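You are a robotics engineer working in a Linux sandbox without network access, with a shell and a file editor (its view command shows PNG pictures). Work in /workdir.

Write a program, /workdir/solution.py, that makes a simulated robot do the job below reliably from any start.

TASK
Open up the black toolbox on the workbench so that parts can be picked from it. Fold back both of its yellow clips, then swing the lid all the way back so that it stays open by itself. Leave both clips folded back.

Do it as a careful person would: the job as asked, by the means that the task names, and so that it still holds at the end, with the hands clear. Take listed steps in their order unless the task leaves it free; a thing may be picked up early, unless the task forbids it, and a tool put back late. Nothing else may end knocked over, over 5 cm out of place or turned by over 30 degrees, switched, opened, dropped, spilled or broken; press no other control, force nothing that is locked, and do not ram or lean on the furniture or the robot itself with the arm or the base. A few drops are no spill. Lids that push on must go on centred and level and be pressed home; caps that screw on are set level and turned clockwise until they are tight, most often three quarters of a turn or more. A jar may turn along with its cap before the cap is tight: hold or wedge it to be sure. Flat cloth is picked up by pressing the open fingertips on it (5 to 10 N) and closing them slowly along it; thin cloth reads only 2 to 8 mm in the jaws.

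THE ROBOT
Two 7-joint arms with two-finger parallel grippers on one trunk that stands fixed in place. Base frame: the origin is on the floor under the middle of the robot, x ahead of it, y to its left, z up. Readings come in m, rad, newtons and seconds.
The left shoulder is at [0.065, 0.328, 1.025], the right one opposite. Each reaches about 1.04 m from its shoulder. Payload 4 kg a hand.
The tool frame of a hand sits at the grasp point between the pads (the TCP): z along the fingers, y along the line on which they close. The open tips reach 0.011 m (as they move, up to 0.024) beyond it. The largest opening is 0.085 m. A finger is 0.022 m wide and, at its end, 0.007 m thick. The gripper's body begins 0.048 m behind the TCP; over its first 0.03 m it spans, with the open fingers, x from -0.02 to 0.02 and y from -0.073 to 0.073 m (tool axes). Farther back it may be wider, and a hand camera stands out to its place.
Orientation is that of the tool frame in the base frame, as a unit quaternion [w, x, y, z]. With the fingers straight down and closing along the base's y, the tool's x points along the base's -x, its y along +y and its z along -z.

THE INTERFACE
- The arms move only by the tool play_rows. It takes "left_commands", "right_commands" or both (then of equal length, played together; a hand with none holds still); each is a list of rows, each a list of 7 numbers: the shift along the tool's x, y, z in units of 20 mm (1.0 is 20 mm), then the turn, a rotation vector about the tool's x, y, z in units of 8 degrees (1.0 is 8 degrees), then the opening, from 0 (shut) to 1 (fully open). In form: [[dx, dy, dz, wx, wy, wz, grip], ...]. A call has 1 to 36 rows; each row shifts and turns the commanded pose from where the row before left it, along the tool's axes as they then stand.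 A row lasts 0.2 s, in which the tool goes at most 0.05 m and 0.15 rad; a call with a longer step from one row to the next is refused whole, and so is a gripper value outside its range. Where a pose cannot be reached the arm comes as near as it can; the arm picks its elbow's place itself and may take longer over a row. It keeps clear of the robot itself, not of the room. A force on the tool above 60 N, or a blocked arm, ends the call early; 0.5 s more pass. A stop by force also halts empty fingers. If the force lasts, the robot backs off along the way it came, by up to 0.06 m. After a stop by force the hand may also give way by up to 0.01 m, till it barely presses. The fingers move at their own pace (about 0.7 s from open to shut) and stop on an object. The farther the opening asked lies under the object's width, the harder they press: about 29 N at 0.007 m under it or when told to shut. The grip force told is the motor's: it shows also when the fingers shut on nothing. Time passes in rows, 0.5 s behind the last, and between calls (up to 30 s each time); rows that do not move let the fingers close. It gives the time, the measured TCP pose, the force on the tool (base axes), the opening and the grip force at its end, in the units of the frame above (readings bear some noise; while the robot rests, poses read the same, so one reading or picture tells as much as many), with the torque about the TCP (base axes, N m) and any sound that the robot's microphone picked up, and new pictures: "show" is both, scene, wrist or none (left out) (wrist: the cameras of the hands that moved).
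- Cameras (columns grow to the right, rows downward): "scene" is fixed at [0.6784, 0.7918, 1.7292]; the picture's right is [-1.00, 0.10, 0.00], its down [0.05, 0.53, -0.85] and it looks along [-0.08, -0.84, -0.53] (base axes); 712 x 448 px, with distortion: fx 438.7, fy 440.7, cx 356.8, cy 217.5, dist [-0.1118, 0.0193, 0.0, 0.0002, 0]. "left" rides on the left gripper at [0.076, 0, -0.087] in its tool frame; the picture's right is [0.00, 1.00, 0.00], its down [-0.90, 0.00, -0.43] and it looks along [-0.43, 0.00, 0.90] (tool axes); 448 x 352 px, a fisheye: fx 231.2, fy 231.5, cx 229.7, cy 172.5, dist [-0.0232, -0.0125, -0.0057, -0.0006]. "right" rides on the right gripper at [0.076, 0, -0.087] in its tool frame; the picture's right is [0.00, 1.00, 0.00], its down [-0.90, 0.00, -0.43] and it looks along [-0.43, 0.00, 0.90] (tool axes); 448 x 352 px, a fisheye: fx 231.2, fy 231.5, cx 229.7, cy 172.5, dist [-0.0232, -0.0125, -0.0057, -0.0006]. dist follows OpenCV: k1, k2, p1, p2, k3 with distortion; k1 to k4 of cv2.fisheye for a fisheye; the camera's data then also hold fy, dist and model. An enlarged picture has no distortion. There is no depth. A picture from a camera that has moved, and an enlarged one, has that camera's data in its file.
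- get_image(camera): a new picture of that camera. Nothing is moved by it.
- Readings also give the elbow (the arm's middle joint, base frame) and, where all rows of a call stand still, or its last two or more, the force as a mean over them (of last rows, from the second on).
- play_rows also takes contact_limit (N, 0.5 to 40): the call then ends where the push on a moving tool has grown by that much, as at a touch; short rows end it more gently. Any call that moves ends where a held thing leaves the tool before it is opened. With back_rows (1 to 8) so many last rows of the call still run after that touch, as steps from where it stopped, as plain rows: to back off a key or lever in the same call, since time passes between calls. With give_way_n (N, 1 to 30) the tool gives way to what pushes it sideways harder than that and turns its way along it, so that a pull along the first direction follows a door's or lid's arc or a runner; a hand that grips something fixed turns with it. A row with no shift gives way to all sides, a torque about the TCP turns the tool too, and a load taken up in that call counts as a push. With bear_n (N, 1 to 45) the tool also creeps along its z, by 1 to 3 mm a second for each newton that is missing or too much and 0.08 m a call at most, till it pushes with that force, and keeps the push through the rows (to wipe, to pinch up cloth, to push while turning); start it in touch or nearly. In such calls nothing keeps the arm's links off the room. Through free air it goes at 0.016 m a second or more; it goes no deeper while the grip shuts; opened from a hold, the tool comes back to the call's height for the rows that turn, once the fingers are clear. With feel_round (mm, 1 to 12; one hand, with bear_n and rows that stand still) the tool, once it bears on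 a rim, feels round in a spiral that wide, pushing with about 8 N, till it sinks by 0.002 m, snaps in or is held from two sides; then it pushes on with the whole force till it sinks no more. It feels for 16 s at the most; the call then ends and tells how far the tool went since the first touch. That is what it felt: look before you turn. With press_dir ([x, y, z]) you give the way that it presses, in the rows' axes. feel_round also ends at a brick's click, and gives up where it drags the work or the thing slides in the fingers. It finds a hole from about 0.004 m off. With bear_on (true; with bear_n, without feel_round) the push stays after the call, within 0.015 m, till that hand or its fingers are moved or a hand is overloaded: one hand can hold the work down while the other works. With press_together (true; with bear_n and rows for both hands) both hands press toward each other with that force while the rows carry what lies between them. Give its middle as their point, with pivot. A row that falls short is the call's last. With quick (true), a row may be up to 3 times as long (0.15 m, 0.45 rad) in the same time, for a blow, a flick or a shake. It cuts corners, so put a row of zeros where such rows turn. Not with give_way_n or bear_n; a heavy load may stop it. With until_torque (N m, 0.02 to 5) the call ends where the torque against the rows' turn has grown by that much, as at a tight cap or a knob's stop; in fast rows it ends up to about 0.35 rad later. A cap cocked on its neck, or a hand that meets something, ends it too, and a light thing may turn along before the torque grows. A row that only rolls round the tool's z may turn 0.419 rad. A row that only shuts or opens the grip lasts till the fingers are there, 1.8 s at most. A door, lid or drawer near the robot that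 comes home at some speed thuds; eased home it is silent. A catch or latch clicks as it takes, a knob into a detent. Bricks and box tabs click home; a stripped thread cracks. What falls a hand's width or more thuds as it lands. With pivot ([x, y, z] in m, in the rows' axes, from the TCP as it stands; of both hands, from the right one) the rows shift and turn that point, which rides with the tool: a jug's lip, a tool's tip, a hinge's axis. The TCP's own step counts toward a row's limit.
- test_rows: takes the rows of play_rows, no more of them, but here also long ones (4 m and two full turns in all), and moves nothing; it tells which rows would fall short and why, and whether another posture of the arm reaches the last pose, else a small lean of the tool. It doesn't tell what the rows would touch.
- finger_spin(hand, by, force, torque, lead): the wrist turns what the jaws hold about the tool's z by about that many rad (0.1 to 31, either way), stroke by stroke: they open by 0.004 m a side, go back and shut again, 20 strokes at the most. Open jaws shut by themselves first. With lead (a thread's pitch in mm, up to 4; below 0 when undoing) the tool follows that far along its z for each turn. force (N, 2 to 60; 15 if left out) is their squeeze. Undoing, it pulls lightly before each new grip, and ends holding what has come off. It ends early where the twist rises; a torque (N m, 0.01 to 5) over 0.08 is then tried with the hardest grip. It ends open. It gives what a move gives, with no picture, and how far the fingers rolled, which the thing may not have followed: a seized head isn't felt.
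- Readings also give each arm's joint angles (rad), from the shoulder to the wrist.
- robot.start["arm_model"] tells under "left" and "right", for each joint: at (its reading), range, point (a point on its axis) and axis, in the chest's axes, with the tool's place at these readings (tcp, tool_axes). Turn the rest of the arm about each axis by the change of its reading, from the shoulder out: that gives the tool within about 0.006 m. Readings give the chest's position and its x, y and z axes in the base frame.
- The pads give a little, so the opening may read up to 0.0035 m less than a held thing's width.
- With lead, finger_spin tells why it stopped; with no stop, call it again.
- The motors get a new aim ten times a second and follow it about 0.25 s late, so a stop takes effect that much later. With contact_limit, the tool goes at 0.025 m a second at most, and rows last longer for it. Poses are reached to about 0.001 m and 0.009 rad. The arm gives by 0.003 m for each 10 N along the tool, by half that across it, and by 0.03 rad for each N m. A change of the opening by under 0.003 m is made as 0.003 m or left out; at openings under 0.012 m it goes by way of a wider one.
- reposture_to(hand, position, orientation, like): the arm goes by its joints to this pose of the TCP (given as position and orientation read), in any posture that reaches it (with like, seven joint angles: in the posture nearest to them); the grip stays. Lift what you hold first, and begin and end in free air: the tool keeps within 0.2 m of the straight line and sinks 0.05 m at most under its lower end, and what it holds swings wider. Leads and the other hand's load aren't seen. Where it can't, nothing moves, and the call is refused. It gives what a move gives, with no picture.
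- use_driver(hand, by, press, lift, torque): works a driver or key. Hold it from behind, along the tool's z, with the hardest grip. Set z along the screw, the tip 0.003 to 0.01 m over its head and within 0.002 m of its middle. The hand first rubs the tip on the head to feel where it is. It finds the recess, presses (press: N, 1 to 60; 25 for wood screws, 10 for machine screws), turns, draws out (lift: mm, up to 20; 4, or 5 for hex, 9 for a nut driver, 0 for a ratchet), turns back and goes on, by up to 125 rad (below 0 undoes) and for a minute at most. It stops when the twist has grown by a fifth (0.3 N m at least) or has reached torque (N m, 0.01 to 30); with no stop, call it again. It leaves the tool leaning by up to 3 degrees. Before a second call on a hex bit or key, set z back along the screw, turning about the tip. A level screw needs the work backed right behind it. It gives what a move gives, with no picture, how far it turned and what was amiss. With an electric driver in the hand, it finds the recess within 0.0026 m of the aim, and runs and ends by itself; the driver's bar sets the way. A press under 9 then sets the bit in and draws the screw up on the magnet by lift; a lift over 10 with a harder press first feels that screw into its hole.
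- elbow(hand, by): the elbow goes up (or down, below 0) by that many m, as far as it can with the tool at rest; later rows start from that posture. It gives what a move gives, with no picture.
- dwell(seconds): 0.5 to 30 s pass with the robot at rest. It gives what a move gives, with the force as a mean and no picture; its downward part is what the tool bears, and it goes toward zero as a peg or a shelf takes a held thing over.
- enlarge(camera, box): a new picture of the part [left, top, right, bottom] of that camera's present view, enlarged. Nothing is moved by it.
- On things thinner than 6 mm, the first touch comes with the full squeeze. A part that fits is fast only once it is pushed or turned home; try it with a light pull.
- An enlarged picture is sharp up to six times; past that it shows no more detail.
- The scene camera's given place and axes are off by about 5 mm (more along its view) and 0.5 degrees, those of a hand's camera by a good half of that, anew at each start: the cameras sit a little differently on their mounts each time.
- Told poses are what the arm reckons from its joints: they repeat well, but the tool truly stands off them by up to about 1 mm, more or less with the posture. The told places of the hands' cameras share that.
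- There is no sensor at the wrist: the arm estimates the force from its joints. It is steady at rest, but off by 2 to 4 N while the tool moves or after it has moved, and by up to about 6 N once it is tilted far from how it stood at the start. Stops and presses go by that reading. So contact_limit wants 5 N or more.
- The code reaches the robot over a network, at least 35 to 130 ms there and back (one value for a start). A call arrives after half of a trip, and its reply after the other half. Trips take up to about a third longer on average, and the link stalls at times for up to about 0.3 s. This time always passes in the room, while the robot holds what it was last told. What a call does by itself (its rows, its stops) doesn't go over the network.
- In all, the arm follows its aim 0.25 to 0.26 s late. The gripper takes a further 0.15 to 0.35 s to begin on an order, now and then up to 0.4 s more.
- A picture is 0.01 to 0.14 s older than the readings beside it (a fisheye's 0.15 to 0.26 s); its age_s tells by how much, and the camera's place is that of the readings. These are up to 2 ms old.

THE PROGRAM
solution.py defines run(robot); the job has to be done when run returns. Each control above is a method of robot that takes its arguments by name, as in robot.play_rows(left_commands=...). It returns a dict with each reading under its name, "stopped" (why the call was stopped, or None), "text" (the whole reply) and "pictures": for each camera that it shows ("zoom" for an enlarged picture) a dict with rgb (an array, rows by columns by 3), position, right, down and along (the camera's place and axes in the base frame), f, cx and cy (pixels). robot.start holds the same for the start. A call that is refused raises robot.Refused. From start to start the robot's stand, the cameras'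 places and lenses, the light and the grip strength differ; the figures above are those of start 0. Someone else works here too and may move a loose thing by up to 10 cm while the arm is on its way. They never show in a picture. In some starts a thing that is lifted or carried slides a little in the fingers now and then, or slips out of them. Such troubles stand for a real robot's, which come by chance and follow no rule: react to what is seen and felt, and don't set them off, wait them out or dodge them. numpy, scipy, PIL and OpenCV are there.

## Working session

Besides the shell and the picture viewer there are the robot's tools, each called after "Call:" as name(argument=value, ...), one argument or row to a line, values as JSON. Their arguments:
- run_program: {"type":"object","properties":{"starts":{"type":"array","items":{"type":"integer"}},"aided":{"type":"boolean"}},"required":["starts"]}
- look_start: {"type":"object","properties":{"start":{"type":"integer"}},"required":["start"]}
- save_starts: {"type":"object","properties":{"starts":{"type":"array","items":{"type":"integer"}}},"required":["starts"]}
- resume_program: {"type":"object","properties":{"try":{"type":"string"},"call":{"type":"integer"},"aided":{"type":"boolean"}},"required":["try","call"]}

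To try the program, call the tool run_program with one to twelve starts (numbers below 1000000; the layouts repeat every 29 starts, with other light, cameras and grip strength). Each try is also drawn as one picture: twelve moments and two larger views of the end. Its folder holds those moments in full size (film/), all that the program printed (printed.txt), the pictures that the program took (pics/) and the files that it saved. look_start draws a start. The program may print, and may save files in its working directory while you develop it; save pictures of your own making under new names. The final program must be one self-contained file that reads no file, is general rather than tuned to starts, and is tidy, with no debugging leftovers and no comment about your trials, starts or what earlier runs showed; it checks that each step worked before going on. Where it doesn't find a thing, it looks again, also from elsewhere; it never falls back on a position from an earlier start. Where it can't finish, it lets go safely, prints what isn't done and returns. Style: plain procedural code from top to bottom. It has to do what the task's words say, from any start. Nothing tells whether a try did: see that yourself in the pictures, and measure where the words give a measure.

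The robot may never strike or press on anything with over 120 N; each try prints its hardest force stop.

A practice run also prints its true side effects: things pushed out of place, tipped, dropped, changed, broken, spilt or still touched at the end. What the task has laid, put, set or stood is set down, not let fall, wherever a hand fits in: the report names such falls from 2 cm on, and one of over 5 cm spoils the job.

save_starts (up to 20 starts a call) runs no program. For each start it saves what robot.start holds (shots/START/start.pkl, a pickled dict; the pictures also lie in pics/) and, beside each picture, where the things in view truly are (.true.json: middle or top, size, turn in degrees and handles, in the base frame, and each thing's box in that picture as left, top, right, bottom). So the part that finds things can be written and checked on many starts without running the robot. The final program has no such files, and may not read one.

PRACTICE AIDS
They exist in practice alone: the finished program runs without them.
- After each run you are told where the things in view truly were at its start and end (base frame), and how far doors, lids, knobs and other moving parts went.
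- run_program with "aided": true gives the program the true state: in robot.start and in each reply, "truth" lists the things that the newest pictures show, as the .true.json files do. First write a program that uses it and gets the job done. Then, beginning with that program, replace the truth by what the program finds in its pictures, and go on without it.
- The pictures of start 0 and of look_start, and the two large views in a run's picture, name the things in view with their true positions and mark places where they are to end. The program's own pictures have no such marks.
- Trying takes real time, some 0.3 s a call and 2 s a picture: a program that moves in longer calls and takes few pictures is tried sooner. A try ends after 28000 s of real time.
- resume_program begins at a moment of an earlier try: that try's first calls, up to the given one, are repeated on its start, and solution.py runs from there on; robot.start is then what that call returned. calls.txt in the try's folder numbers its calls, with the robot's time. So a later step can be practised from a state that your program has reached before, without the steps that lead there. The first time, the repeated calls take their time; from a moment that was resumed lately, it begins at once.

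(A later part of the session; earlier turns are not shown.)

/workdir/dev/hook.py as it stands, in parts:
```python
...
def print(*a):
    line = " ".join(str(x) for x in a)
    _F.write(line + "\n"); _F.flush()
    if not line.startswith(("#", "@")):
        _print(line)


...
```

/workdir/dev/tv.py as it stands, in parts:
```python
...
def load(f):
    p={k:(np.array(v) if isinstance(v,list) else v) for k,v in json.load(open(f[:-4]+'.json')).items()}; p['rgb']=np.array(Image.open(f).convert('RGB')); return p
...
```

```bash
cd /workdir && grep -l "_PART" runs/*/solution.py; for d in $(grep -l "_PART" runs/*/solution.py | xargs -n1 dirname); do echo $d; grep -h -i -E "lid|swing" $d/printed.txt $d/log.txt 2>/dev/null | sed -E 's/q \[[^]]*\]//' | cut -c1-160 | tail -30; done
```

```text
runs/008_start5/solution.py
runs/009_start0/solution.py
runs/009_start5/solution.py
runs/010_start3/solution.py
runs/010_start6/solution.py
runs/011_start1/solution.py
runs/011_start2/solution.py
runs/011_start3/solution.py
runs/011_start4/solution.py
runs/011_start6/solution.py
runs/011_start7/solution.py
runs/011_start8/solution.py
runs/011_start9/solution.py
runs/012_start10/solution.py
runs/012_start11/solution.py
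runs/012_start3/solution.py
runs/012_start6/solution.py
runs/012_start8/solution.py
runs/012_start9/solution.py
runs/013_start9/solution.py
runs/014_start3/solution.py
runs/014_start6/solution.py
runs/014_start8/solution.py
runs/014_start9/solution.py
runs/015_start3/solution.py
runs/015_start6/solution.py
runs/015_start8/solution.py
runs/015_start9/solution.py
runs/016_start10/solution.py
runs/016_start11/solution.py
runs/016_start12/solution.py
runs/016_start13/solution.py
runs/016_start14/solution.py
runs/016_start15/solution.py
runs/016_start16/solution.py
runs/016_start3/solution.py
runs/017_start14/solution.py
runs/017_start6/solution.py
runs/017_start8/solution.py
runs/017_start9/solution.py
runs/018_start11/solution.py
runs/018_start12/solution.py
runs/018_start14/solution.py
runs/018_start17/solution.py
runs/018_start18/solution.py
runs/018_start19/solution.py
runs/018_start20/solution.py
runs/018_start3/solution.py
runs/008_start5
Not done: fold back the left clip, fold back the right clip, swing the lid back
runs/009_start0
# 74 136s open_lid>raise_and_hand_over>let_go r 7 [-0.082 -0.151  0.147] F [-3. -1.  0.] w 0.0  [100. 100.   0.] 
# 78 145s open_lid>raise_and_hand_over l 15 [ 0.001 -0.014  0.213] F [ 2.  4. -3.] w 0.0121  [100.  100.   24.3] 
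# 80 149s take_lid_side>travel r 14 [-0.287 -0.142  0.151] F [-1. -3. -0.] w 0.0853  [100.  100.   24.2] 
# 82 154s take_lid_side>grasp r 4 [-0.209 -0.124  0.159] F [-1. -4.  0.] w 0.0853  [100.  100.   24.2] 
# 83 156s take_lid_side>grasp>set_grip r 1 [-0.211 -0.123  0.157] F [-3. -1. -1.] w 0.0583  [100.  100.   24.4] 
# 87 162s open_lid>raise_and_hand_over>let_go l 7 [-0.001  0.036  0.262] F [ 0. -0. -0.] w 0.0853  [100.  100.   25.2] 
# 91 175s open_lid>swing_back r 32 [-0.21  -0.369  0.235] F [  2. -15.  12.] w 0.0589  [100.  100.  103.6] 
# 93 178s open_lid>let_go>set_grip r 1 [-0.211 -0.37   0.234] F [-3. -5. -1.] w 0.0853  [100. 100. 105.] 
# 94 180s open_lid>let_go r 7 [-0.277 -0.358  0.209] F [-1. -3. -1.] w 0.0853  [100. 100. 105.] 
# 96 184s open_lid>travel r 10 [-0.351 -0.18   0.301] F [ 1. -3.  1.] w 0.0853  [100. 100. 105.] 
# 102 190s see_lid>travel l 5 [-0.     0.16   0.321] F [ 2.  0. -2.] w 0.0853  [100. 100. 105.] 
@ lid_angle 105.0 105.0
Both clips are folded back and the lid stands open.
runs/009_start5
# 86 150s open_lid>raise_and_hand_over>let_go r 7 [-0.078 -0.15   0.157] F [-2. -2. -0.] w 0.0  [100. 100.  -0.] 
# 90 159s open_lid>raise_and_hand_over l 15 [-0.    -0.012  0.208] F [-5.  7. -1.] w 0.0122  [100. 100.  22.] 
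# 92 168s take_lid_side>travel r 15 [-0.286 -0.143  0.15 ] F [-5. -1.  1.] w 0.0847  [100.  100.   22.1] 
# 94 173s take_lid_side>grasp r 4 [-0.21  -0.124  0.159] F [-4. -2.  1.] w 0.0847  [100.  100.   22.1] 
# 95 175s take_lid_side>grasp>set_grip r 1 [-0.212 -0.122  0.155] F [-7.  1. -3.] w 0.0593  [100.  100.   22.9] 
# 99 182s open_lid>raise_and_hand_over>let_go l 7 [0.    0.025 0.267] F [-3.  1. -0.] w 0.0851  [100. 100.  24.] 
# 103 196s open_lid>swing_back r 32 [-0.21  -0.37   0.239] F [ -3. -13.  26.] w 0.0585  [100.  100.  103.5] 
Looking again, since the lid didn't go all the way back
# 105 197s open_lid>let_go>set_grip l 1 [0.    0.161 0.26 ] F [-3.  1. -2.] w 0.0851  [100. 100. 104.] 
# 106 200s open_lid>let_go l 7 [-0.     0.219  0.299] F [-2. -0. -2.] w 0.0851  [100.  100.  104.2] 
# 108 203s open_lid>let_go>set_grip r 1 [-0.211 -0.371  0.237] F [-6. -1.  2.] w 0.0851  [100. 100. 105.] 
# 109 205s open_lid>let_go r 7 [-0.276 -0.357  0.207] F [-6. -1.  2.] w 0.0851  [100. 100. 105.] 
# 111 209s open_lid>travel r 10 [-0.35  -0.18   0.299] F [-3. -2.  0.] w 0.0851  [100. 100. 105.] 
# 117 215s see_lid>travel l 5 [-0.001  0.16   0.32 ] F [-5.  1. -3.] w 0.0851  [100. 100. 105.] 
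@ lid_angle None 105.0
Both clips are folded back and the lid stands open.
runs/010_start3
Not done: fold back the left clip, fold back the right clip, swing the lid back
Not done: fold back the left clip, fold back the right clip, swing the lid back
runs/010_start6
Not done: fold back the left clip, fold back the right clip, swing the lid back
Not done: fold back the left clip, fold back the right clip, swing the lid back
runs/011_start1
# 162 229s open_lid>raise_and_hand_over l 15 [-0.    -0.013  0.212] F [-3.  2. -1.] w 0.0115  [100.  100.   24.7] 
# 164 234s take_lid_side>travel r 14 [-0.287 -0.142  0.15 ] F [-3. -3. -3.] w 0.0852  [100.  100.   24.8] 
# 166 239s take_lid_side>grasp r 4 [-0.21  -0.124  0.16 ] F [-2. -3. -3.] w 0.0852  [100.  100.   24.8] 
# 167 240s take_lid_side>grasp>set_grip r 1 [-0.21  -0.123  0.157] F [-4. -0. -3.] w 0.0583  [100.  100.   25.1] 
# 171 247s open_lid>raise_and_hand_over>let_go l 7 [0.    0.024 0.272] F [ 2. -2.  0.] w 0.0852  [100.  100.   25.5] 
# 174 254s swing_back>swing_back>set_grip r 1 [-0.21  -0.124  0.159] F [-2. -0. -5.] w 0.0668  [100.  100.   24.6] 
# 176 259s swing_back>swing_back r 18 [-0.21  -0.207  0.229] F [-1. -1. -4.] w 0.0668  [100. 100.  57.] 
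# 178 262s open_lid>let_go>set_grip r 1 [-0.21  -0.207  0.228] F [-0. -1. -4.] w 0.0852  [100.  100.   54.2] 
# 179 264s open_lid>let_go r 7 [-0.278 -0.216  0.213] F [-1. -3. -4.] w 0.0852  [100. 100.  -0.] heard: thud
# 181 268s open_lid>travel r 11 [-0.349 -0.18   0.3  ] F [-3. -3. -2.] w 0.0852  [100. 100.  -0.] 
# 187 273s see_lid>travel r 1 [-0.35 -0.18  0.3 ] F [-4. -3. -1.] w 0.0852  [100. 100.  -0.] 
@ lid_angle 0.0 -0.0 0.76
lid -0.0
# 196 286s open_lid>hold_down r 2 [-0.03  -0.143  0.135] F [-1. -2. -1.] w 0.0  [100. 100.  -0.] stopped in row 2 (right hand): the force on the tool changed by
# 197 289s open_lid>hold_down r 12 [-0.031 -0.142  0.134] F [-14.  -0.  30.] w 0.0  [100. 100.  -0.] 
# 209 307s open_lid>raise_and_hand_over>let_go r 7 [-0.08  -0.143  0.158] F [-3. -2. -2.] w 0.0  [100. 100.  -0.] 
# 213 316s open_lid>raise_and_hand_over l 15 [ 0.    -0.013  0.212] F [0. 3. 0.] w 0.0115  [100.  100.   24.5] 
# 215 320s take_lid_side>travel r 15 [-0.287 -0.142  0.151] F [-3. -4. -2.] w 0.0852  [100.  100.   24.6] 
# 217 325s take_lid_side>grasp r 4 [-0.21  -0.124  0.16 ] F [-4. -3. -3.] w 0.0852  [100.  100.   24.6] 
# 218 327s take_lid_side>grasp>set_grip r 1 [-0.211 -0.123  0.157] F [-5. -0. -5.] w 0.0583  [100.  100.   25.1] 
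# 222 334s open_lid>raise_and_hand_over>let_go l 7 [-0.001  0.024  0.272] F [ 1. -1.  1.] w 0.0852  [100.  100.   25.5] 
# 225 340s swing_back>swing_back>set_grip r 1 [-0.21  -0.124  0.158] F [-1. -2. -6.] w 0.0668  [100.  100.   24.1] 
# 227 348s swing_back>swing_back r 30 [-0.212 -0.324  0.243] F [-2. -5. -2.] w 0.0665  [100.  100.   94.1] 
# 229 351s open_lid>let_go>set_grip r 1 [-0.211 -0.324  0.242] F [-2. -4. -2.] w 0.0852  [100.  100.   96.7] 
# 230 352s open_lid>let_go r 7 [-0.279 -0.322  0.224] F [-3. -3. -0.] w 0.0852  [100. 100. 105.] 
# 232 356s open_lid>travel r 9 [-0.349 -0.181  0.299] F [-2. -2. -3.] w 0.0852  [100. 100. 105.] 
# 246 369s see_lid>travel r 1 [-0.349 -0.18   0.3  ] F [-1. -2. -3.] w 0.0852  [100. 100. 105.] 
@ lid_angle 105.0 105.0 0.54
lid 105.0
Both clips are folded back and the lid stands open.
runs/011_start2
@ lid_angle 0.0 -0.0 0.64
lid -0.0
# 196 298s open_lid>hold_down r 2 [-0.03  -0.143  0.134] F [ 0.  0. -0.] w 0.0  [100. 100.  -0.] stopped in row 2 (right hand): the force on the tool changed by
# 197 301s open_lid>hold_down r 12 [-0.03  -0.143  0.134] F [-9.  2. 29.] w 0.0  [100. 100.  -0.] 
# 209 323s open_lid>raise_and_hand_over>let_go r 7 [-0.08  -0.143  0.157] F [ 0.  0. -0.] w 0.0  [100. 100.  -0.] 
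# 213 332s open_lid>raise_and_hand_over l 15 [-0.    -0.013  0.211] F [-5.  2. -3.] w 0.0115  [100.  100.   24.7] 
# 215 336s take_lid_side>travel r 14 [-0.287 -0.142  0.15 ] F [-2.  3.  0.] w 0.0852  [100.  100.   24.8] 
# 217 341s take_lid_side>grasp r 4 [-0.21  -0.124  0.159] F [-1.  1. -1.] w 0.0852  [100.  100.   24.8] 
# 218 343s take_lid_side>grasp>set_grip r 1 [-0.21  -0.123  0.158] F [-4.  4. -1.] w 0.0583  [100. 100.  25.] 
# 222 350s open_lid>raise_and_hand_over>let_go l 7 [-0.001  0.031  0.266] F [-2.  1. -1.] w 0.0852  [100.  100.   25.2] 
# 225 356s swing_back>swing_back>set_grip r 1 [-0.21  -0.123  0.159] F [-1.  3. -3.] w 0.0665  [100.  100.   24.1] 
# 227 363s swing_back>swing_back r 26 [-0.209 -0.287  0.244] F [-2.  4. -0.] w 0.0665  [100.  100.   81.1] 
# 229 366s open_lid>let_go>set_grip r 1 [-0.209 -0.287  0.244] F [-2.  3.  0.] w 0.0852  [100.  100.   81.1] 
# 230 368s open_lid>let_go r 7 [-0.278 -0.29   0.225] F [-1.  1. -1.] w 0.0852  [100.  100.   81.1] 
# 232 371s open_lid>travel r 9 [-0.35  -0.18   0.299] F [-0.  1. -0.] w 0.0852  [100.  100.   81.1] 
# 246 385s see_lid>travel r 1 [-0.35 -0.18  0.3 ] F [-1.  0.  0.] w 0.0852  [100.  100.   81.1] 
@ lid_angle 80.0 81.1 0.66
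lid 81.1
# 250 390s take_lid_side>travel r 9 [-0.287 -0.287  0.222] F [-0.  2. -0.] w 0.0852  [100.  100.   81.1] 
# 252 395s take_lid_side>grasp r 4 [-0.21  -0.284  0.243] F [-1.  2. -1.] w 0.0852  [100.  100.   81.1] 
# 253 397s take_lid_side>grasp>set_grip r 1 [-0.21  -0.284  0.243] F [-1.  3.  0.] w 0.0583  [100.  100.   81.5] 
# 255 400s swing_back>swing_back>set_grip r 1 [-0.21  -0.284  0.243] F [-1.  2.  0.] w 0.066  [100.  100.   81.5] 
# 257 405s swing_back>swing_back r 16 [-0.209 -0.365  0.226] F [0. 5. 0.] w 0.0665  [100. 100. 105.] 
# 259 407s open_lid>let_go>set_grip r 1 [-0.209 -0.367  0.226] F [-1.  2. -0.] w 0.0852  [100. 100. 105.] 
# 260 409s open_lid>let_go r 7 [-0.277 -0.362  0.208] F [-0.  2. -1.] w 0.0852  [100. 100. 105.] 
# 262 413s open_lid>travel r 10 [-0.35 -0.18  0.3 ] F [-0.  2. -1.] w 0.0852  [100. 100. 105.] 
# 268 418s see_lid>travel r 1 [-0.349 -0.18   0.3  ] F [-0.  2. -0.] w 0.0852  [100. 100. 105.] 
@ lid_angle 103.0 105.0 0.59
lid 105.0
Both clips are folded back and the lid stands open.
runs/011_start3
@ lid_angle 0.0 -0.0 0.65
lid -0.0
# 196 281s open_lid>hold_down r 2 [-0.031 -0.142  0.132] F [-3. -2.  2.] w 0.0  [100. 100.  -0.] stopped in row 2 (right hand): the force on the tool changed by
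# 197 284s open_lid>hold_down r 12 [-0.031 -0.142  0.132] F [-10.  -1.  30.] w 0.0  [100. 100.  -0.] 
# 209 302s open_lid>raise_and_hand_over>let_go r 7 [-0.078 -0.141  0.154] F [-2. -2.  1.] w 0.0  [100. 100.  -0.] 
# 213 311s open_lid>raise_and_hand_over l 15 [ 0.    -0.012  0.211] F [-1.  1.  0.] w 0.0115  [100.  100.   24.7] 
# 215 316s take_lid_side>travel r 14 [-0.288 -0.142  0.151] F [-5. -2.  3.] w 0.0847  [100.  100.   24.8] 
# 217 321s take_lid_side>grasp r 4 [-0.21  -0.124  0.159] F [-4. -3.  2.] w 0.0847  [100.  100.   24.9] 
# 218 323s take_lid_side>grasp>set_grip r 1 [-0.211 -0.124  0.157] F [-5.  0.  2.] w 0.0583  [100.  100.   25.1] 
# 222 330s open_lid>raise_and_hand_over>let_go l 7 [-0.002  0.036  0.262] F [-2. -1.  1.] w 0.0852  [100.  100.   25.6] 
# 225 337s swing_back>swing_back>set_grip r 1 [-0.21  -0.124  0.158] F [-3.  1. -0.] w 0.0667  [100.  100.   24.2] 
# 227 344s swing_back>swing_back r 26 [-0.211 -0.283  0.247] F [-5. -2.  3.] w 0.0665  [100.  100.   80.5] 
# 229 347s open_lid>let_go>set_grip r 1 [-0.211 -0.282  0.246] F [-4. -2.  4.] w 0.0852  [100.  100.   80.5] 
# 230 349s open_lid>let_go r 7 [-0.278 -0.285  0.227] F [-4. -3.  3.] w 0.0852  [100.  100.   80.5] 
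# 232 352s open_lid>travel r 9 [-0.351 -0.179  0.3  ] F [-3. -2.  2.] w 0.0852  [100.  100.   80.5] 
# 246 365s see_lid>travel r 1 [-0.35 -0.18  0.3 ] F [-3. -1.  2.] w 0.0852  [100.  100.   80.5] 
@ lid_angle 81.0 80.5 0.69
lid 80.5
# 250 370s take_lid_side>travel r 9 [-0.287 -0.286  0.224] F [-4. -1.  3.] w 0.0852  [100.  100.   80.5] 
# 252 375s take_lid_side>grasp r 4 [-0.21  -0.282  0.244] F [-4. -2.  3.] w 0.0852  [100.  100.   80.5] 
# 253 376s take_lid_side>grasp>set_grip r 1 [-0.21  -0.282  0.244] F [-3.  1.  4.] w 0.0588  [100.  100.   81.2] 
# 255 379s swing_back>swing_back>set_grip r 1 [-0.21  -0.283  0.244] F [-4. -2.  2.] w 0.0665  [100.  100.   81.2] 
# 257 383s swing_back>swing_back r 16 [-0.209 -0.364  0.225] F [-4.  1.  4.] w 0.0665  [100. 100. 105.] 
# 259 386s open_lid>let_go>set_grip r 1 [-0.21  -0.366  0.225] F [-4. -2.  3.] w 0.0852  [100. 100. 105.] 
# 260 388s open_lid>let_go r 7 [-0.277 -0.361  0.207] F [-4. -2.  4.] w 0.0852  [100. 100. 105.] 
# 262 392s open_lid>travel r 10 [-0.349 -0.18   0.3  ] F [-2. -2.  2.] w 0.0852  [100. 100. 105.] 
# 268 396s see_lid>travel r 1 [-0.35 -0.18  0.3 ] F [-2. -2.  1.] w 0.0852  [100. 100. 105.] 
@ lid_angle 105.0 105.0 0.60
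lid 105.0
Both clips are folded back and the lid stands open.
runs/011_start4
@ lid_angle 0.0 -0.0 0.60
lid -0.0
# 196 291s open_lid>hold_down r 3 [-0.03  -0.142  0.135] F [-0.  1.  2.] w 0.0  [100. 100.  -0.] stopped in row 3 (right hand): the force on the tool changed by
# 197 294s open_lid>hold_down r 12 [-0.031 -0.141  0.134] F [-6.  5. 30.] w 0.0  [100. 100.  -0.] 
# 209 312s open_lid>raise_and_hand_over>let_go r 7 [-0.08  -0.142  0.152] F [ 3.  2. -2.] w 0.0  [100. 100.  -0.] 
# 213 321s open_lid>raise_and_hand_over l 15 [ 0.    -0.013  0.211] F [-2.  4.  1.] w 0.0115  [100.  100.   24.7] 
# 215 326s take_lid_side>travel r 15 [-0.287 -0.142  0.15 ] F [ 0.  5. -1.] w 0.0851  [100.  100.   24.8] 
# 217 331s take_lid_side>grasp r 4 [-0.21  -0.124  0.16 ] F [ 1.  3. -0.] w 0.0851  [100.  100.   24.8] 
# 218 332s take_lid_side>grasp>set_grip r 1 [-0.21  -0.124  0.158] F [1. 6. 1.] w 0.0585  [100.  100.   24.9] 
# 222 339s open_lid>raise_and_hand_over>let_go l 7 [-0.     0.037  0.262] F [1. 3. 2.] w 0.0851  [100.  100.   25.2] 
# 225 345s swing_back>swing_back>set_grip r 1 [-0.21  -0.123  0.16 ] F [ 1.  6. -4.] w 0.0662  [100.  100.   24.1] 
# 227 352s swing_back>swing_back r 26 [-0.211 -0.292  0.243] F [2. 6. 1.] w 0.0662  [100.  100.   82.5] 
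# 229 354s open_lid>let_go>set_grip r 1 [-0.211 -0.292  0.243] F [2. 6. 1.] w 0.0851  [100.  100.   82.5] 
# 230 356s open_lid>let_go r 7 [-0.278 -0.293  0.225] F [1. 6. 1.] w 0.0851  [100.  100.   82.5] 
# 232 360s open_lid>travel r 9 [-0.349 -0.18   0.3  ] F [1. 2. 3.] w 0.0851  [100.  100.   82.5] 
# 246 373s see_lid>travel r 1 [-0.35  -0.179  0.3  ] F [1. 3. 3.] w 0.0851  [100.  100.   82.5] 
@ lid_angle 82.0 82.5 0.71
lid 82.5
# 250 378s take_lid_side>travel r 9 [-0.287 -0.292  0.223] F [0. 5. 0.] w 0.0851  [100.  100.   82.5] 
# 252 383s take_lid_side>grasp r 4 [-0.21  -0.288  0.244] F [1. 4. 0.] w 0.0851  [100.  100.   82.5] 
# 253 385s take_lid_side>grasp>set_grip r 1 [-0.21  -0.289  0.243] F [-0.  3. -0.] w 0.0585  [100. 100.  83.] 
# 255 387s swing_back>swing_back>set_grip r 1 [-0.21  -0.289  0.243] F [ 1.  5. -1.] w 0.0659  [100.  100.   83.1] 
# 257 392s swing_back>swing_back r 16 [-0.209 -0.365  0.226] F [0. 9. 3.] w 0.0662  [100. 100. 105.] 
< truncated lines 205-742 >
... -3.] w 0.0853  [100.   99.9  -0. ] 
# 189 321s open_lid>open_lid>let_go l 7 [0.071 0.341 0.187] F [ 0.  1. -1.] w 0.0853  [100.   99.9  -0. ] 
# 191 325s open_lid>open_lid>let_go r 7 [-0.038 -0.13   0.213] F [ 0.  2. -2.] w 0.0  [100.   99.9  -0. ] 
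@ lid_angle 0.0 -0.0 0.64
# 212 358s open_lid>raise_and_hand_over>hold_down r 12 [-0.091 -0.143  0.139] F [-8.  3. 25.] w 0.0  [100.   99.9  -0. ] 
# 220 373s open_lid>raise_and_hand_over>let_go r 7 [-0.137 -0.129  0.166] F [1. 2. 1.] w 0.0  [100. 100.  -0.] 
# 229 396s take_lid_side>grasp>set_grip r 1 [-0.21  -0.123  0.159] F [2. 4. 3.] w 0.0587  [100.  100.   24.5] 
# 233 402s open_lid>raise_and_hand_over>let_go l 7 [0.    0.027 0.27 ] F [ 2. -2. -2.] w 0.0853  [100.  100.   24.6] 
# 236 408s open_lid>swing_back>set_grip r 1 [-0.209 -0.123  0.16 ] F [ 2.  4. -3.] w 0.067  [100.  100.   23.4] 
# 238 415s swing_back r 23 [-0.21  -0.337  0.236] F [ 3. -0. -2.] w 0.0662  [100.  100.   99.5] 
# 240 419s swing_back r 11 [-0.209 -0.361  0.227] F [1. 5. 2.] w 0.0677  [100. 100. 105.] 
# 242 421s open_lid>let_go>set_grip r 1 [-0.208 -0.361  0.227] F [2. 1. 0.] w 0.0853  [100. 100. 105.] 
# 243 424s open_lid>open_lid>let_go r 7 [-0.277 -0.36   0.207] F [2. 1. 0.] w 0.0853  [100. 100. 105.] 
@ lid_angle 105.0 105.0 0.54
Both clips are folded back and the lid stands open.
runs/018_start11
Both clips are folded back and the lid stands open.
# 82 157s open_lid>hold_down r 3 [-0.09  -0.142  0.141] F [-1.  1.  2.] w 0.0  [100. 100.  -0.] stopped in row 2 (right hand): the force on the tool changed by 
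# 83 160s open_lid>hold_down r 12 [-0.091 -0.142  0.14 ] F [-8.  2. 25.] w 0.0  [100. 100.  -0.] 
# 91 174s open_lid>raise_and_hand_over>let_go r 7 [-0.138 -0.129  0.168] F [-1.  1.  1.] w 0.0  [100.  100.    0.3] 
# 95 183s open_lid>raise_and_hand_over l 15 [ 0.001 -0.013  0.219] F [ 4.  3. -2.] w 0.0117  [100.  100.   24.6] 
# 97 187s take_lid_side>travel r 15 [-0.287 -0.142  0.158] F [-0.  2.  3.] w 0.0853  [100.  100.   24.7] 
# 99 192s take_lid_side>grasp r 4 [-0.21  -0.123  0.167] F [-2.  1.  1.] w 0.0853  [100.  100.   24.8] 
# 100 194s take_lid_side>grasp>set_grip r 1 [-0.21  -0.123  0.166] F [-3.  1.  1.] w 0.0585  [100. 100.  25.] 
# 104 201s open_lid>raise_and_hand_over>let_go l 7 [-0.002  0.037  0.269] F [ 1.  0. -2.] w 0.0853  [100. 100.  25.] 
# 107 206s open_lid>swing_back>set_grip r 1 [-0.21  -0.122  0.167] F [-0.  3. -0.] w 0.0663  [100. 100.  24.] 
# 109 213s open_lid>swing_back r 23 [-0.21  -0.335  0.244] F [-2.  1.  3.] w 0.0663  [100.  100.   96.2] 
# 111 216s open_lid>swing_back r 11 [-0.209 -0.366  0.232] F [-2.  1.  2.] w 0.0663  [100. 100. 105.] 
# 113 219s open_lid>let_go>set_grip r 1 [-0.209 -0.366  0.232] F [-2.  1.  2.] w 0.0853  [100. 100. 105.] 
# 114 221s open_lid>let_go r 7 [-0.277 -0.36   0.215] F [-3.  0.  3.] w 0.0853  [100. 100. 105.] 
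# 120 230s see_lid>travel r 10 [-0.35 -0.18  0.3 ] F [-1.  1.  0.] w 0.0853  [100. 100. 105.] 
@ lid_angle 105.0 105.0 0.53
Both clips are folded back and the lid stands open.
runs/018_start12
Both clips are folded back and the lid stands open.
# 82 158s open_lid>hold_down r 3 [-0.091 -0.142  0.137] F [-2. -1.  1.] w 0.0  [100. 100.  -0.] stopped in row 3 (right hand): the force on the tool changed by 
# 83 161s open_lid>hold_down r 12 [-0.091 -0.141  0.136] F [-7.  0. 25.] w 0.0  [100. 100.  -0.] 
# 91 175s open_lid>raise_and_hand_over>let_go r 7 [-0.139 -0.128  0.16 ] F [-1. -1. -0.] w 0.0  [100. 100.  -0.] 
# 95 184s open_lid>raise_and_hand_over l 15 [-0.001 -0.012  0.213] F [-4.  6. -4.] w 0.0115  [100.  100.   23.9] 
# 97 188s take_lid_side>travel r 14 [-0.287 -0.144  0.153] F [ 0. -0.  3.] w 0.0847  [100.  100.   23.9] 
# 99 193s take_lid_side>grasp r 4 [-0.21  -0.123  0.162] F [-0. -0.  2.] w 0.0847  [100. 100.  24.] 
# 100 194s take_lid_side>grasp>set_grip r 1 [-0.21  -0.123  0.161] F [-3.  1.  2.] w 0.0588  [100.  100.   24.3] 
# 104 201s open_lid>raise_and_hand_over>let_go l 7 [-0.001  0.035  0.265] F [-1.  0. -3.] w 0.0852  [100.  100.   24.6] 
# 107 208s open_lid>swing_back>set_grip r 1 [-0.21  -0.123  0.161] F [ 0.  3. -1.] w 0.0667  [100.  100.   23.2] 
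# 109 215s open_lid>swing_back r 23 [-0.211 -0.336  0.24 ] F [-0. -2.  3.] w 0.0665  [100.  100.   96.7] 
# 111 219s open_lid>swing_back r 11 [-0.208 -0.365  0.228] F [-0. -1.  2.] w 0.0665  [100. 100. 105.] 
# 113 222s open_lid>let_go>set_grip r 1 [-0.21  -0.366  0.227] F [-0. -1.  2.] w 0.0852  [100. 100. 105.] 
# 114 224s open_lid>let_go r 7 [-0.277 -0.361  0.21 ] F [-0. -0.  1.] w 0.0852  [100. 100. 105.] 
# 120 232s see_lid>travel r 10 [-0.351 -0.18   0.3  ] F [-1. -1.  2.] w 0.0852  [100. 100. 105.] 
@ lid_angle 104.0 105.0 0.57
Both clips are folded back and the lid stands open.
runs/018_start14
Both clips are folded back and the lid stands open.
# 86 167s open_lid>hold_down r 3 [-0.091 -0.142  0.144] F [-4.  1.  2.] w 0.0  [100. 100.  -0.] stopped in row 2 (right hand): the force on the tool changed by 
# 87 170s open_lid>hold_down r 12 [-0.091 -0.142  0.144] F [-13.   2.  25.] w 0.0  [100. 100.  -0.] 
# 95 184s open_lid>raise_and_hand_over>let_go r 7 [-0.138 -0.129  0.172] F [-3. -0.  0.] w 0.0  [100.  100.    0.7] 
# 99 193s open_lid>raise_and_hand_over l 15 [-0.    -0.014  0.223] F [-3.  4. -3.] w 0.0115  [100.  100.   26.1] 
# 101 198s take_lid_side>travel r 14 [-0.286 -0.143  0.162] F [-5.  0.  1.] w 0.0853  [100.  100.   26.1] 
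# 103 202s take_lid_side>grasp r 4 [-0.21  -0.123  0.171] F [-6. -1. -2.] w 0.0853  [100.  100.   26.1] 
# 104 205s take_lid_side>grasp>set_grip r 1 [-0.211 -0.123  0.17 ] F [-8. -0.  0.] w 0.0583  [100.  100.   26.2] 
# 108 210s open_lid>raise_and_hand_over>let_go l 7 [0.001 0.035 0.271] F [ 0. -0. -1.] w 0.085  [100.  100.   26.1] 
# 111 217s open_lid>swing_back>set_grip r 1 [-0.21  -0.123  0.171] F [-3. -0. -2.] w 0.0662  [100.  100.   25.1] 
# 113 223s open_lid>swing_back r 23 [-0.211 -0.336  0.247] F [-6. -0.  0.] w 0.0662  [100.  100.   99.3] 
# 115 227s open_lid>swing_back r 11 [-0.209 -0.361  0.238] F [-8.  5.  3.] w 0.067  [100. 100. 105.] 
# 117 230s open_lid>let_go>set_grip r 1 [-0.21  -0.361  0.237] F [-7. -1.  1.] w 0.0853  [100. 100. 105.] 
# 118 232s open_lid>let_go r 7 [-0.278 -0.36   0.219] F [-7. -1.  1.] w 0.0853  [100. 100. 105.] 
# 124 240s see_lid>travel r 10 [-0.351 -0.181  0.299] F [-3. -0.  0.] w 0.0853  [100. 100. 105.] 
@ lid_angle 103.0 105.0 0.62
Both clips are folded back and the lid stands open.
runs/018_start17
Both clips are folded back and the lid stands open.
# 82 162s open_lid>hold_down r 3 [-0.09  -0.142  0.135] F [-0.  3.  2.] w 0.0  [100. 100.  -0.] stopped in row 3 (right hand): the force on the tool changed by 
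# 83 165s open_lid>hold_down r 12 [-0.09  -0.142  0.135] F [-7.  4. 24.] w 0.0  [100. 100.  -0.] 
# 91 179s open_lid>raise_and_hand_over>let_go r 7 [-0.137 -0.129  0.164] F [0. 2. 0.] w 0.0  [100.  100.    0.4] 
# 95 188s open_lid>raise_and_hand_over l 15 [ 0.001 -0.014  0.213] F [ 3.  4. -2.] w 0.0117  [100.  100.   25.3] 
# 97 192s take_lid_side>travel r 15 [-0.286 -0.143  0.151] F [-4.  3. -0.] w 0.0853  [100.  100.   25.3] 
# 99 197s take_lid_side>grasp r 4 [-0.209 -0.124  0.161] F [-6.  3. -0.] w 0.0853  [100.  100.   25.3] 
# 100 199s take_lid_side>grasp>set_grip r 1 [-0.21  -0.123  0.16 ] F [-4.  5. -1.] w 0.0585  [100.  100.   25.5] 
# 104 207s open_lid>raise_and_hand_over>let_go l 7 [-0.002  0.037  0.263] F [-0.  1. -1.] w 0.0853  [100.  100.   25.7] 
# 107 213s open_lid>swing_back>set_grip r 1 [-0.21  -0.123  0.162] F [-3.  5. -2.] w 0.0663  [100.  100.   24.7] 
# 109 219s open_lid>swing_back r 23 [-0.211 -0.335  0.238] F [-3.  2. -2.] w 0.0663  [100.  100.   98.3] 
# 111 223s open_lid>swing_back r 11 [-0.209 -0.364  0.228] F [-5.  6.  0.] w 0.0668  [100. 100. 105.] 
# 113 225s open_lid>let_go>set_grip r 1 [-0.209 -0.367  0.226] F [-3.  4. -0.] w 0.0853  [100. 100. 105.] 
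# 114 227s open_lid>let_go r 7 [-0.277 -0.361  0.209] F [-3.  4. -1.] w 0.0853  [100. 100. 105.] 
# 120 236s see_lid>travel r 10 [-0.349 -0.179  0.3  ] F [-2.  2.  1.] w 0.0853  [100. 100. 105.] 
@ lid_angle 105.0 105.0 0.48
Both clips are folded back and the lid stands open.
runs/018_start18
Both clips are folded back and the lid stands open.
# 82 161s open_lid>hold_down r 3 [-0.09  -0.141  0.136] F [ 1. -1.  2.] w 0.0  [100. 100.  -0.] stopped in row 3 (right hand): the force on the tool changed by 
# 83 164s open_lid>hold_down r 12 [-0.09  -0.141  0.136] F [-7. -1. 25.] w 0.0  [100. 100.  -0.] 
# 91 179s open_lid>raise_and_hand_over>let_go r 7 [-0.138 -0.129  0.163] F [ 1. -2.  0.] w 0.0  [100.  100.    0.3] 
# 95 188s open_lid>raise_and_hand_over l 15 [ 0.002 -0.014  0.215] F [ 2.  5. -2.] w 0.0115  [100.  100.   25.6] 
# 97 192s take_lid_side>travel r 15 [-0.287 -0.143  0.153] F [ 1.  1. -1.] w 0.0853  [100.  100.   25.7] 
# 99 197s take_lid_side>grasp r 4 [-0.21  -0.124  0.163] F [ 1.  2. -1.] w 0.0853  [100.  100.   25.8] 
# 100 200s take_lid_side>grasp>set_grip r 1 [-0.21  -0.124  0.162] F [ 1.  3. -2.] w 0.0585  [100.  100.   25.9] 
# 104 206s open_lid>raise_and_hand_over>let_go l 7 [-0.001  0.036  0.264] F [ 1.  1. -1.] w 0.0853  [100.  100.   25.8] 
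# 107 212s open_lid>swing_back>set_grip r 1 [-0.21  -0.124  0.164] F [-0.  2. -2.] w 0.0665  [100.  100.   24.9] 
# 109 219s open_lid>swing_back r 23 [-0.21  -0.336  0.24 ] F [ 1. -1. -1.] w 0.0665  [100. 100.  98.] 
# 111 223s open_lid>swing_back r 11 [-0.209 -0.365  0.228] F [2. 2. 1.] w 0.0665  [100. 100. 105.] 
# 113 225s open_lid>let_go>set_grip r 1 [-0.21  -0.366  0.228] F [ 1.  1. -1.] w 0.0853  [100. 100. 105.] 
# 114 227s open_lid>let_go r 7 [-0.278 -0.36   0.21 ] F [ 2.  0. -0.] w 0.0853  [100. 100. 105.] 
# 120 236s see_lid>travel r 10 [-0.35  -0.18   0.299] F [ 2. -1. -0.] w 0.0853  [100. 100. 105.] 
@ lid_angle 103.0 105.0 0.57
Both clips are folded back and the lid stands open.
runs/018_start19
Both clips are folded back and the lid stands open.
# 82 170s open_lid>hold_down r 3 [-0.089 -0.142  0.141] F [1. 2. 3.] w 0.0  [100. 100.  -0.] stopped in row 2 (right hand): the force on the tool changed by as 
# 83 173s open_lid>hold_down r 12 [-0.09  -0.142  0.141] F [-6.  4. 25.] w 0.0  [100. 100.  -0.] 
# 91 187s open_lid>raise_and_hand_over>let_go r 7 [-0.137 -0.13   0.169] F [0. 2. 1.] w 0.0  [100.  100.    0.7] 
# 95 195s open_lid>raise_and_hand_over l 15 [ 0.001 -0.014  0.219] F [ 0.  3. -3.] w 0.0118  [100. 100.  26.] 
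# 97 200s take_lid_side>travel r 14 [-0.287 -0.142  0.158] F [1. 4. 0.] w 0.0851  [100.  100.   25.9] 
# 99 205s take_lid_side>grasp r 4 [-0.21  -0.124  0.167] F [0. 4. 0.] w 0.0851  [100.  100.   25.9] 
# 100 207s take_lid_side>grasp>set_grip r 1 [-0.21  -0.123  0.166] F [-1.  7.  1.] w 0.0585  [100. 100.  26.] 
# 104 213s open_lid>raise_and_hand_over>let_go l 7 [-0.     0.035  0.268] F [ 1. -1. -2.] w 0.0847  [100.  100.   26.2] 
# 107 219s open_lid>swing_back>set_grip r 1 [-0.21  -0.123  0.168] F [ 2.  8. -1.] w 0.0669  [100.  100.   25.1] 
# 109 225s open_lid>swing_back r 23 [-0.21  -0.336  0.243] F [2. 3. 2.] w 0.0665  [100.  100.   99.5] 
# 111 229s open_lid>swing_back r 11 [-0.209 -0.361  0.234] F [-1. 10.  4.] w 0.0673  [100. 100. 105.] 
# 113 232s open_lid>let_go>set_grip r 1 [-0.209 -0.361  0.234] F [1. 4. 2.] w 0.0851  [100. 100. 105.] 
# 114 234s open_lid>let_go r 7 [-0.277 -0.36   0.215] F [-0.  4.  1.] w 0.0851  [100. 100. 105.] 
# 120 243s see_lid>travel r 10 [-0.35 -0.18  0.3 ] F [0. 3. 1.] w 0.0851  [100. 100. 105.] 
@ lid_angle 103.0 105.0 0.60
Both clips are folded back and the lid stands open.
runs/018_start20
Both clips are folded back and the lid stands open.
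# 82 164s open_lid>hold_down r 3 [-0.09  -0.143  0.134] F [-1. -2.  2.] w 0.0  [100.   99.9  -0. ] stopped in row 3 (right hand): the force on the tool changed 
# 83 167s open_lid>hold_down r 12 [-0.091 -0.143  0.134] F [-7. -1. 24.] w 0.0  [100. 100.  -0.] 
# 91 182s open_lid>raise_and_hand_over>let_go r 7 [-0.138 -0.129  0.163] F [ 1. -3.  2.] w 0.0  [100. 100.  -0.] 
# 95 191s open_lid>raise_and_hand_over l 15 [ 0.    -0.012  0.211] F [-1.  3. -2.] w 0.0116  [100.  100.   24.5] 
# 97 195s take_lid_side>travel r 14 [-0.287 -0.142  0.152] F [ 0. -1.  3.] w 0.0851  [100.  100.   24.7] 
# 99 200s take_lid_side>grasp r 4 [-0.209 -0.124  0.159] F [-0. -1.  1.] w 0.0851  [100.  100.   24.8] 
# 100 202s take_lid_side>grasp>set_grip r 1 [-0.21  -0.123  0.159] F [1. 2. 2.] w 0.0584  [100. 100.  25.] 
# 104 208s open_lid>raise_and_hand_over>let_go l 7 [0.    0.035 0.263] F [-1. -1. -2.] w 0.0851  [100.  100.   25.1] 
# 107 214s open_lid>swing_back>set_grip r 1 [-0.209 -0.124  0.159] F [-0.  1.  1.] w 0.0663  [100.  100.   24.1] 
# 109 221s open_lid>swing_back r 23 [-0.21  -0.335  0.238] F [-1. -1.  3.] w 0.0663  [100.  100.   97.3] 
# 111 225s open_lid>swing_back r 11 [-0.209 -0.365  0.226] F [-1.  0.  2.] w 0.066  [100. 100. 105.] 
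# 113 227s open_lid>let_go>set_grip r 1 [-0.21  -0.365  0.226] F [-1.  0.  2.] w 0.0851  [100. 100. 105.] 
# 114 229s open_lid>let_go r 7 [-0.277 -0.361  0.208] F [-2. -0.  2.] w 0.0851  [100. 100. 105.] 
# 120 238s see_lid>travel r 10 [-0.349 -0.18   0.3  ] F [-1. -2.  1.] w 0.0851  [100. 100. 105.] 
@ lid_angle 102.0 105.0 0.55
Both clips are folded back and the lid stands open.
runs/018_start3
Both clips are folded back and the lid stands open.
# 82 166s open_lid>hold_down r 3 [-0.092 -0.141  0.138] F [-3. -1.  3.] w 0.0  [100. 100.  -0.] stopped in row 3 (right hand): the force on the tool changed by 
# 83 169s open_lid>hold_down r 12 [-0.093 -0.141  0.137] F [-9.  1. 25.] w 0.0  [100. 100.  -0.] 
# 91 184s open_lid>raise_and_hand_over>let_go r 7 [-0.141 -0.127  0.167] F [-1. -1.  1.] w 0.0  [100. 100.  -0.] 
# 95 192s open_lid>raise_and_hand_over l 15 [-0.001 -0.013  0.216] F [-4.  1. -0.] w 0.0115  [100.  100.   25.2] 
# 97 197s take_lid_side>travel r 15 [-0.286 -0.143  0.155] F [-4. -2.  3.] w 0.0852  [100.  100.   25.3] 
# 99 202s take_lid_side>grasp r 4 [-0.21  -0.124  0.164] F [-4. -2.  3.] w 0.0852  [100.  100.   25.3] 
# 100 204s take_lid_side>grasp>set_grip r 1 [-0.211 -0.124  0.16 ] F [-7. -2. -3.] w 0.0588  [100.  100.   25.8] 
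# 104 211s open_lid>raise_and_hand_over>let_go l 7 [-0.     0.036  0.266] F [ 1. -3.  0.] w 0.0852  [100.  100.   26.6] 
# 107 217s open_lid>swing_back>set_grip r 1 [-0.21  -0.123  0.162] F [-3.  0.  1.] w 0.0665  [100.  100.   25.2] 
# 109 224s open_lid>swing_back r 23 [-0.211 -0.333  0.248] F [-5. -3.  3.] w 0.0665  [100.  100.   99.7] 
# 111 228s open_lid>swing_back r 11 [-0.209 -0.36   0.232] F [-6.  5.  6.] w 0.0672  [100. 100. 105.] 
# 113 231s open_lid>let_go>set_grip r 1 [-0.209 -0.362  0.232] F [-5. -2.  3.] w 0.0852  [100. 100. 105.] 
# 114 233s open_lid>let_go r 7 [-0.278 -0.361  0.211] F [-4. -1.  3.] w 0.0852  [100. 100. 105.] 
# 120 242s see_lid>travel r 10 [-0.351 -0.18   0.299] F [-3. -1.  2.] w 0.0852  [100. 100. 105.] 
@ lid_angle 105.0 105.0 0.61
Both clips are folded back and the lid stands open.
```

```bash
cd /workdir && python3 - <<'EOF'
import pickle,numpy as np
np.set_printoptions(suppress=True,precision=2,linewidth=200)
Q={'left':[],'right':[]};P={'left':[],'right':[]}
for s in range(40):
    d=pickle.load(open(f'shots/{s}/start.pkl','rb'))
    for h in Q: Q[h].append(d[h+'_joint angles']); P[h].append(d[h+'_position'])
for h in Q: print(h,np.min(Q[h],0),np.max(Q[h],0),np.min(P[h],0),np.max(P[h],0))
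EOF
grep -h "reposture\|get_ready" runs/018_start20/log.txt | cut -c1-200 | head; cat runs/018_start20/calls.txt | head -12 | cut -c1-150
```

```text
left [-1.91 -0.58 -1.34  1.57 -0.37  1.66 -2.58] [ 1.9  -0.38  1.16  1.62  0.54  1.75  2.44] [0.37 0.34 1.13] [0.37 0.34 1.13]
right [ 2.04 -0.73  1.04  1.62  0.65  1.87  2.23] [ 2.04 -0.73  1.05  1.62  0.65  1.88  2.24] [ 0.37 -0.34  1.13] [ 0.37 -0.33  1.13]
# 3 4s get_ready>travel l 4 [0.373 0.336 1.209] F [-0.  0. -0.] w 0.0851 q [-2.  -0.3 -1.4  1.3 -0.4  1.9 -2.6] [ 0.  0. -0.] 
# 4 14s get_ready l 0 [0.485 0.328 1.325] F [ 2. -0.  0.] w 0.0851 q [-2.1  0.4 -2.2  1.5 -0.1  1.   0.6] [ 0.  0. -0.] 
# 7 17s get_ready>travel r 4 [ 0.373 -0.336  1.21 ] F [ 1.  1. -1.] w 0.0851 q [ 2.  -0.5  1.2  1.3  0.5  2.   2.5] [ 0.  0. -0.] 
# 8 26s get_ready r 0 [ 0.486 -0.328  1.325] F [ 1. -0.  1.] w 0.0851 q [-1.2 -0.2 -0.5  1.5 -1.   1.4  1.2] [ 0.  0. -0.] 
1 1.1 s dwell
2 2.2 s dwell
3 3.6 s play_rows
4 13.6 s reposture_to
5 14.7 s dwell
6 15.8 s dwell
7 17.2 s play_rows
8 26.0 s reposture_to
9 27.1 s dwell
10 27.2 s get_image
11 30.9 s dwell
12 33.3 s play_rows
```

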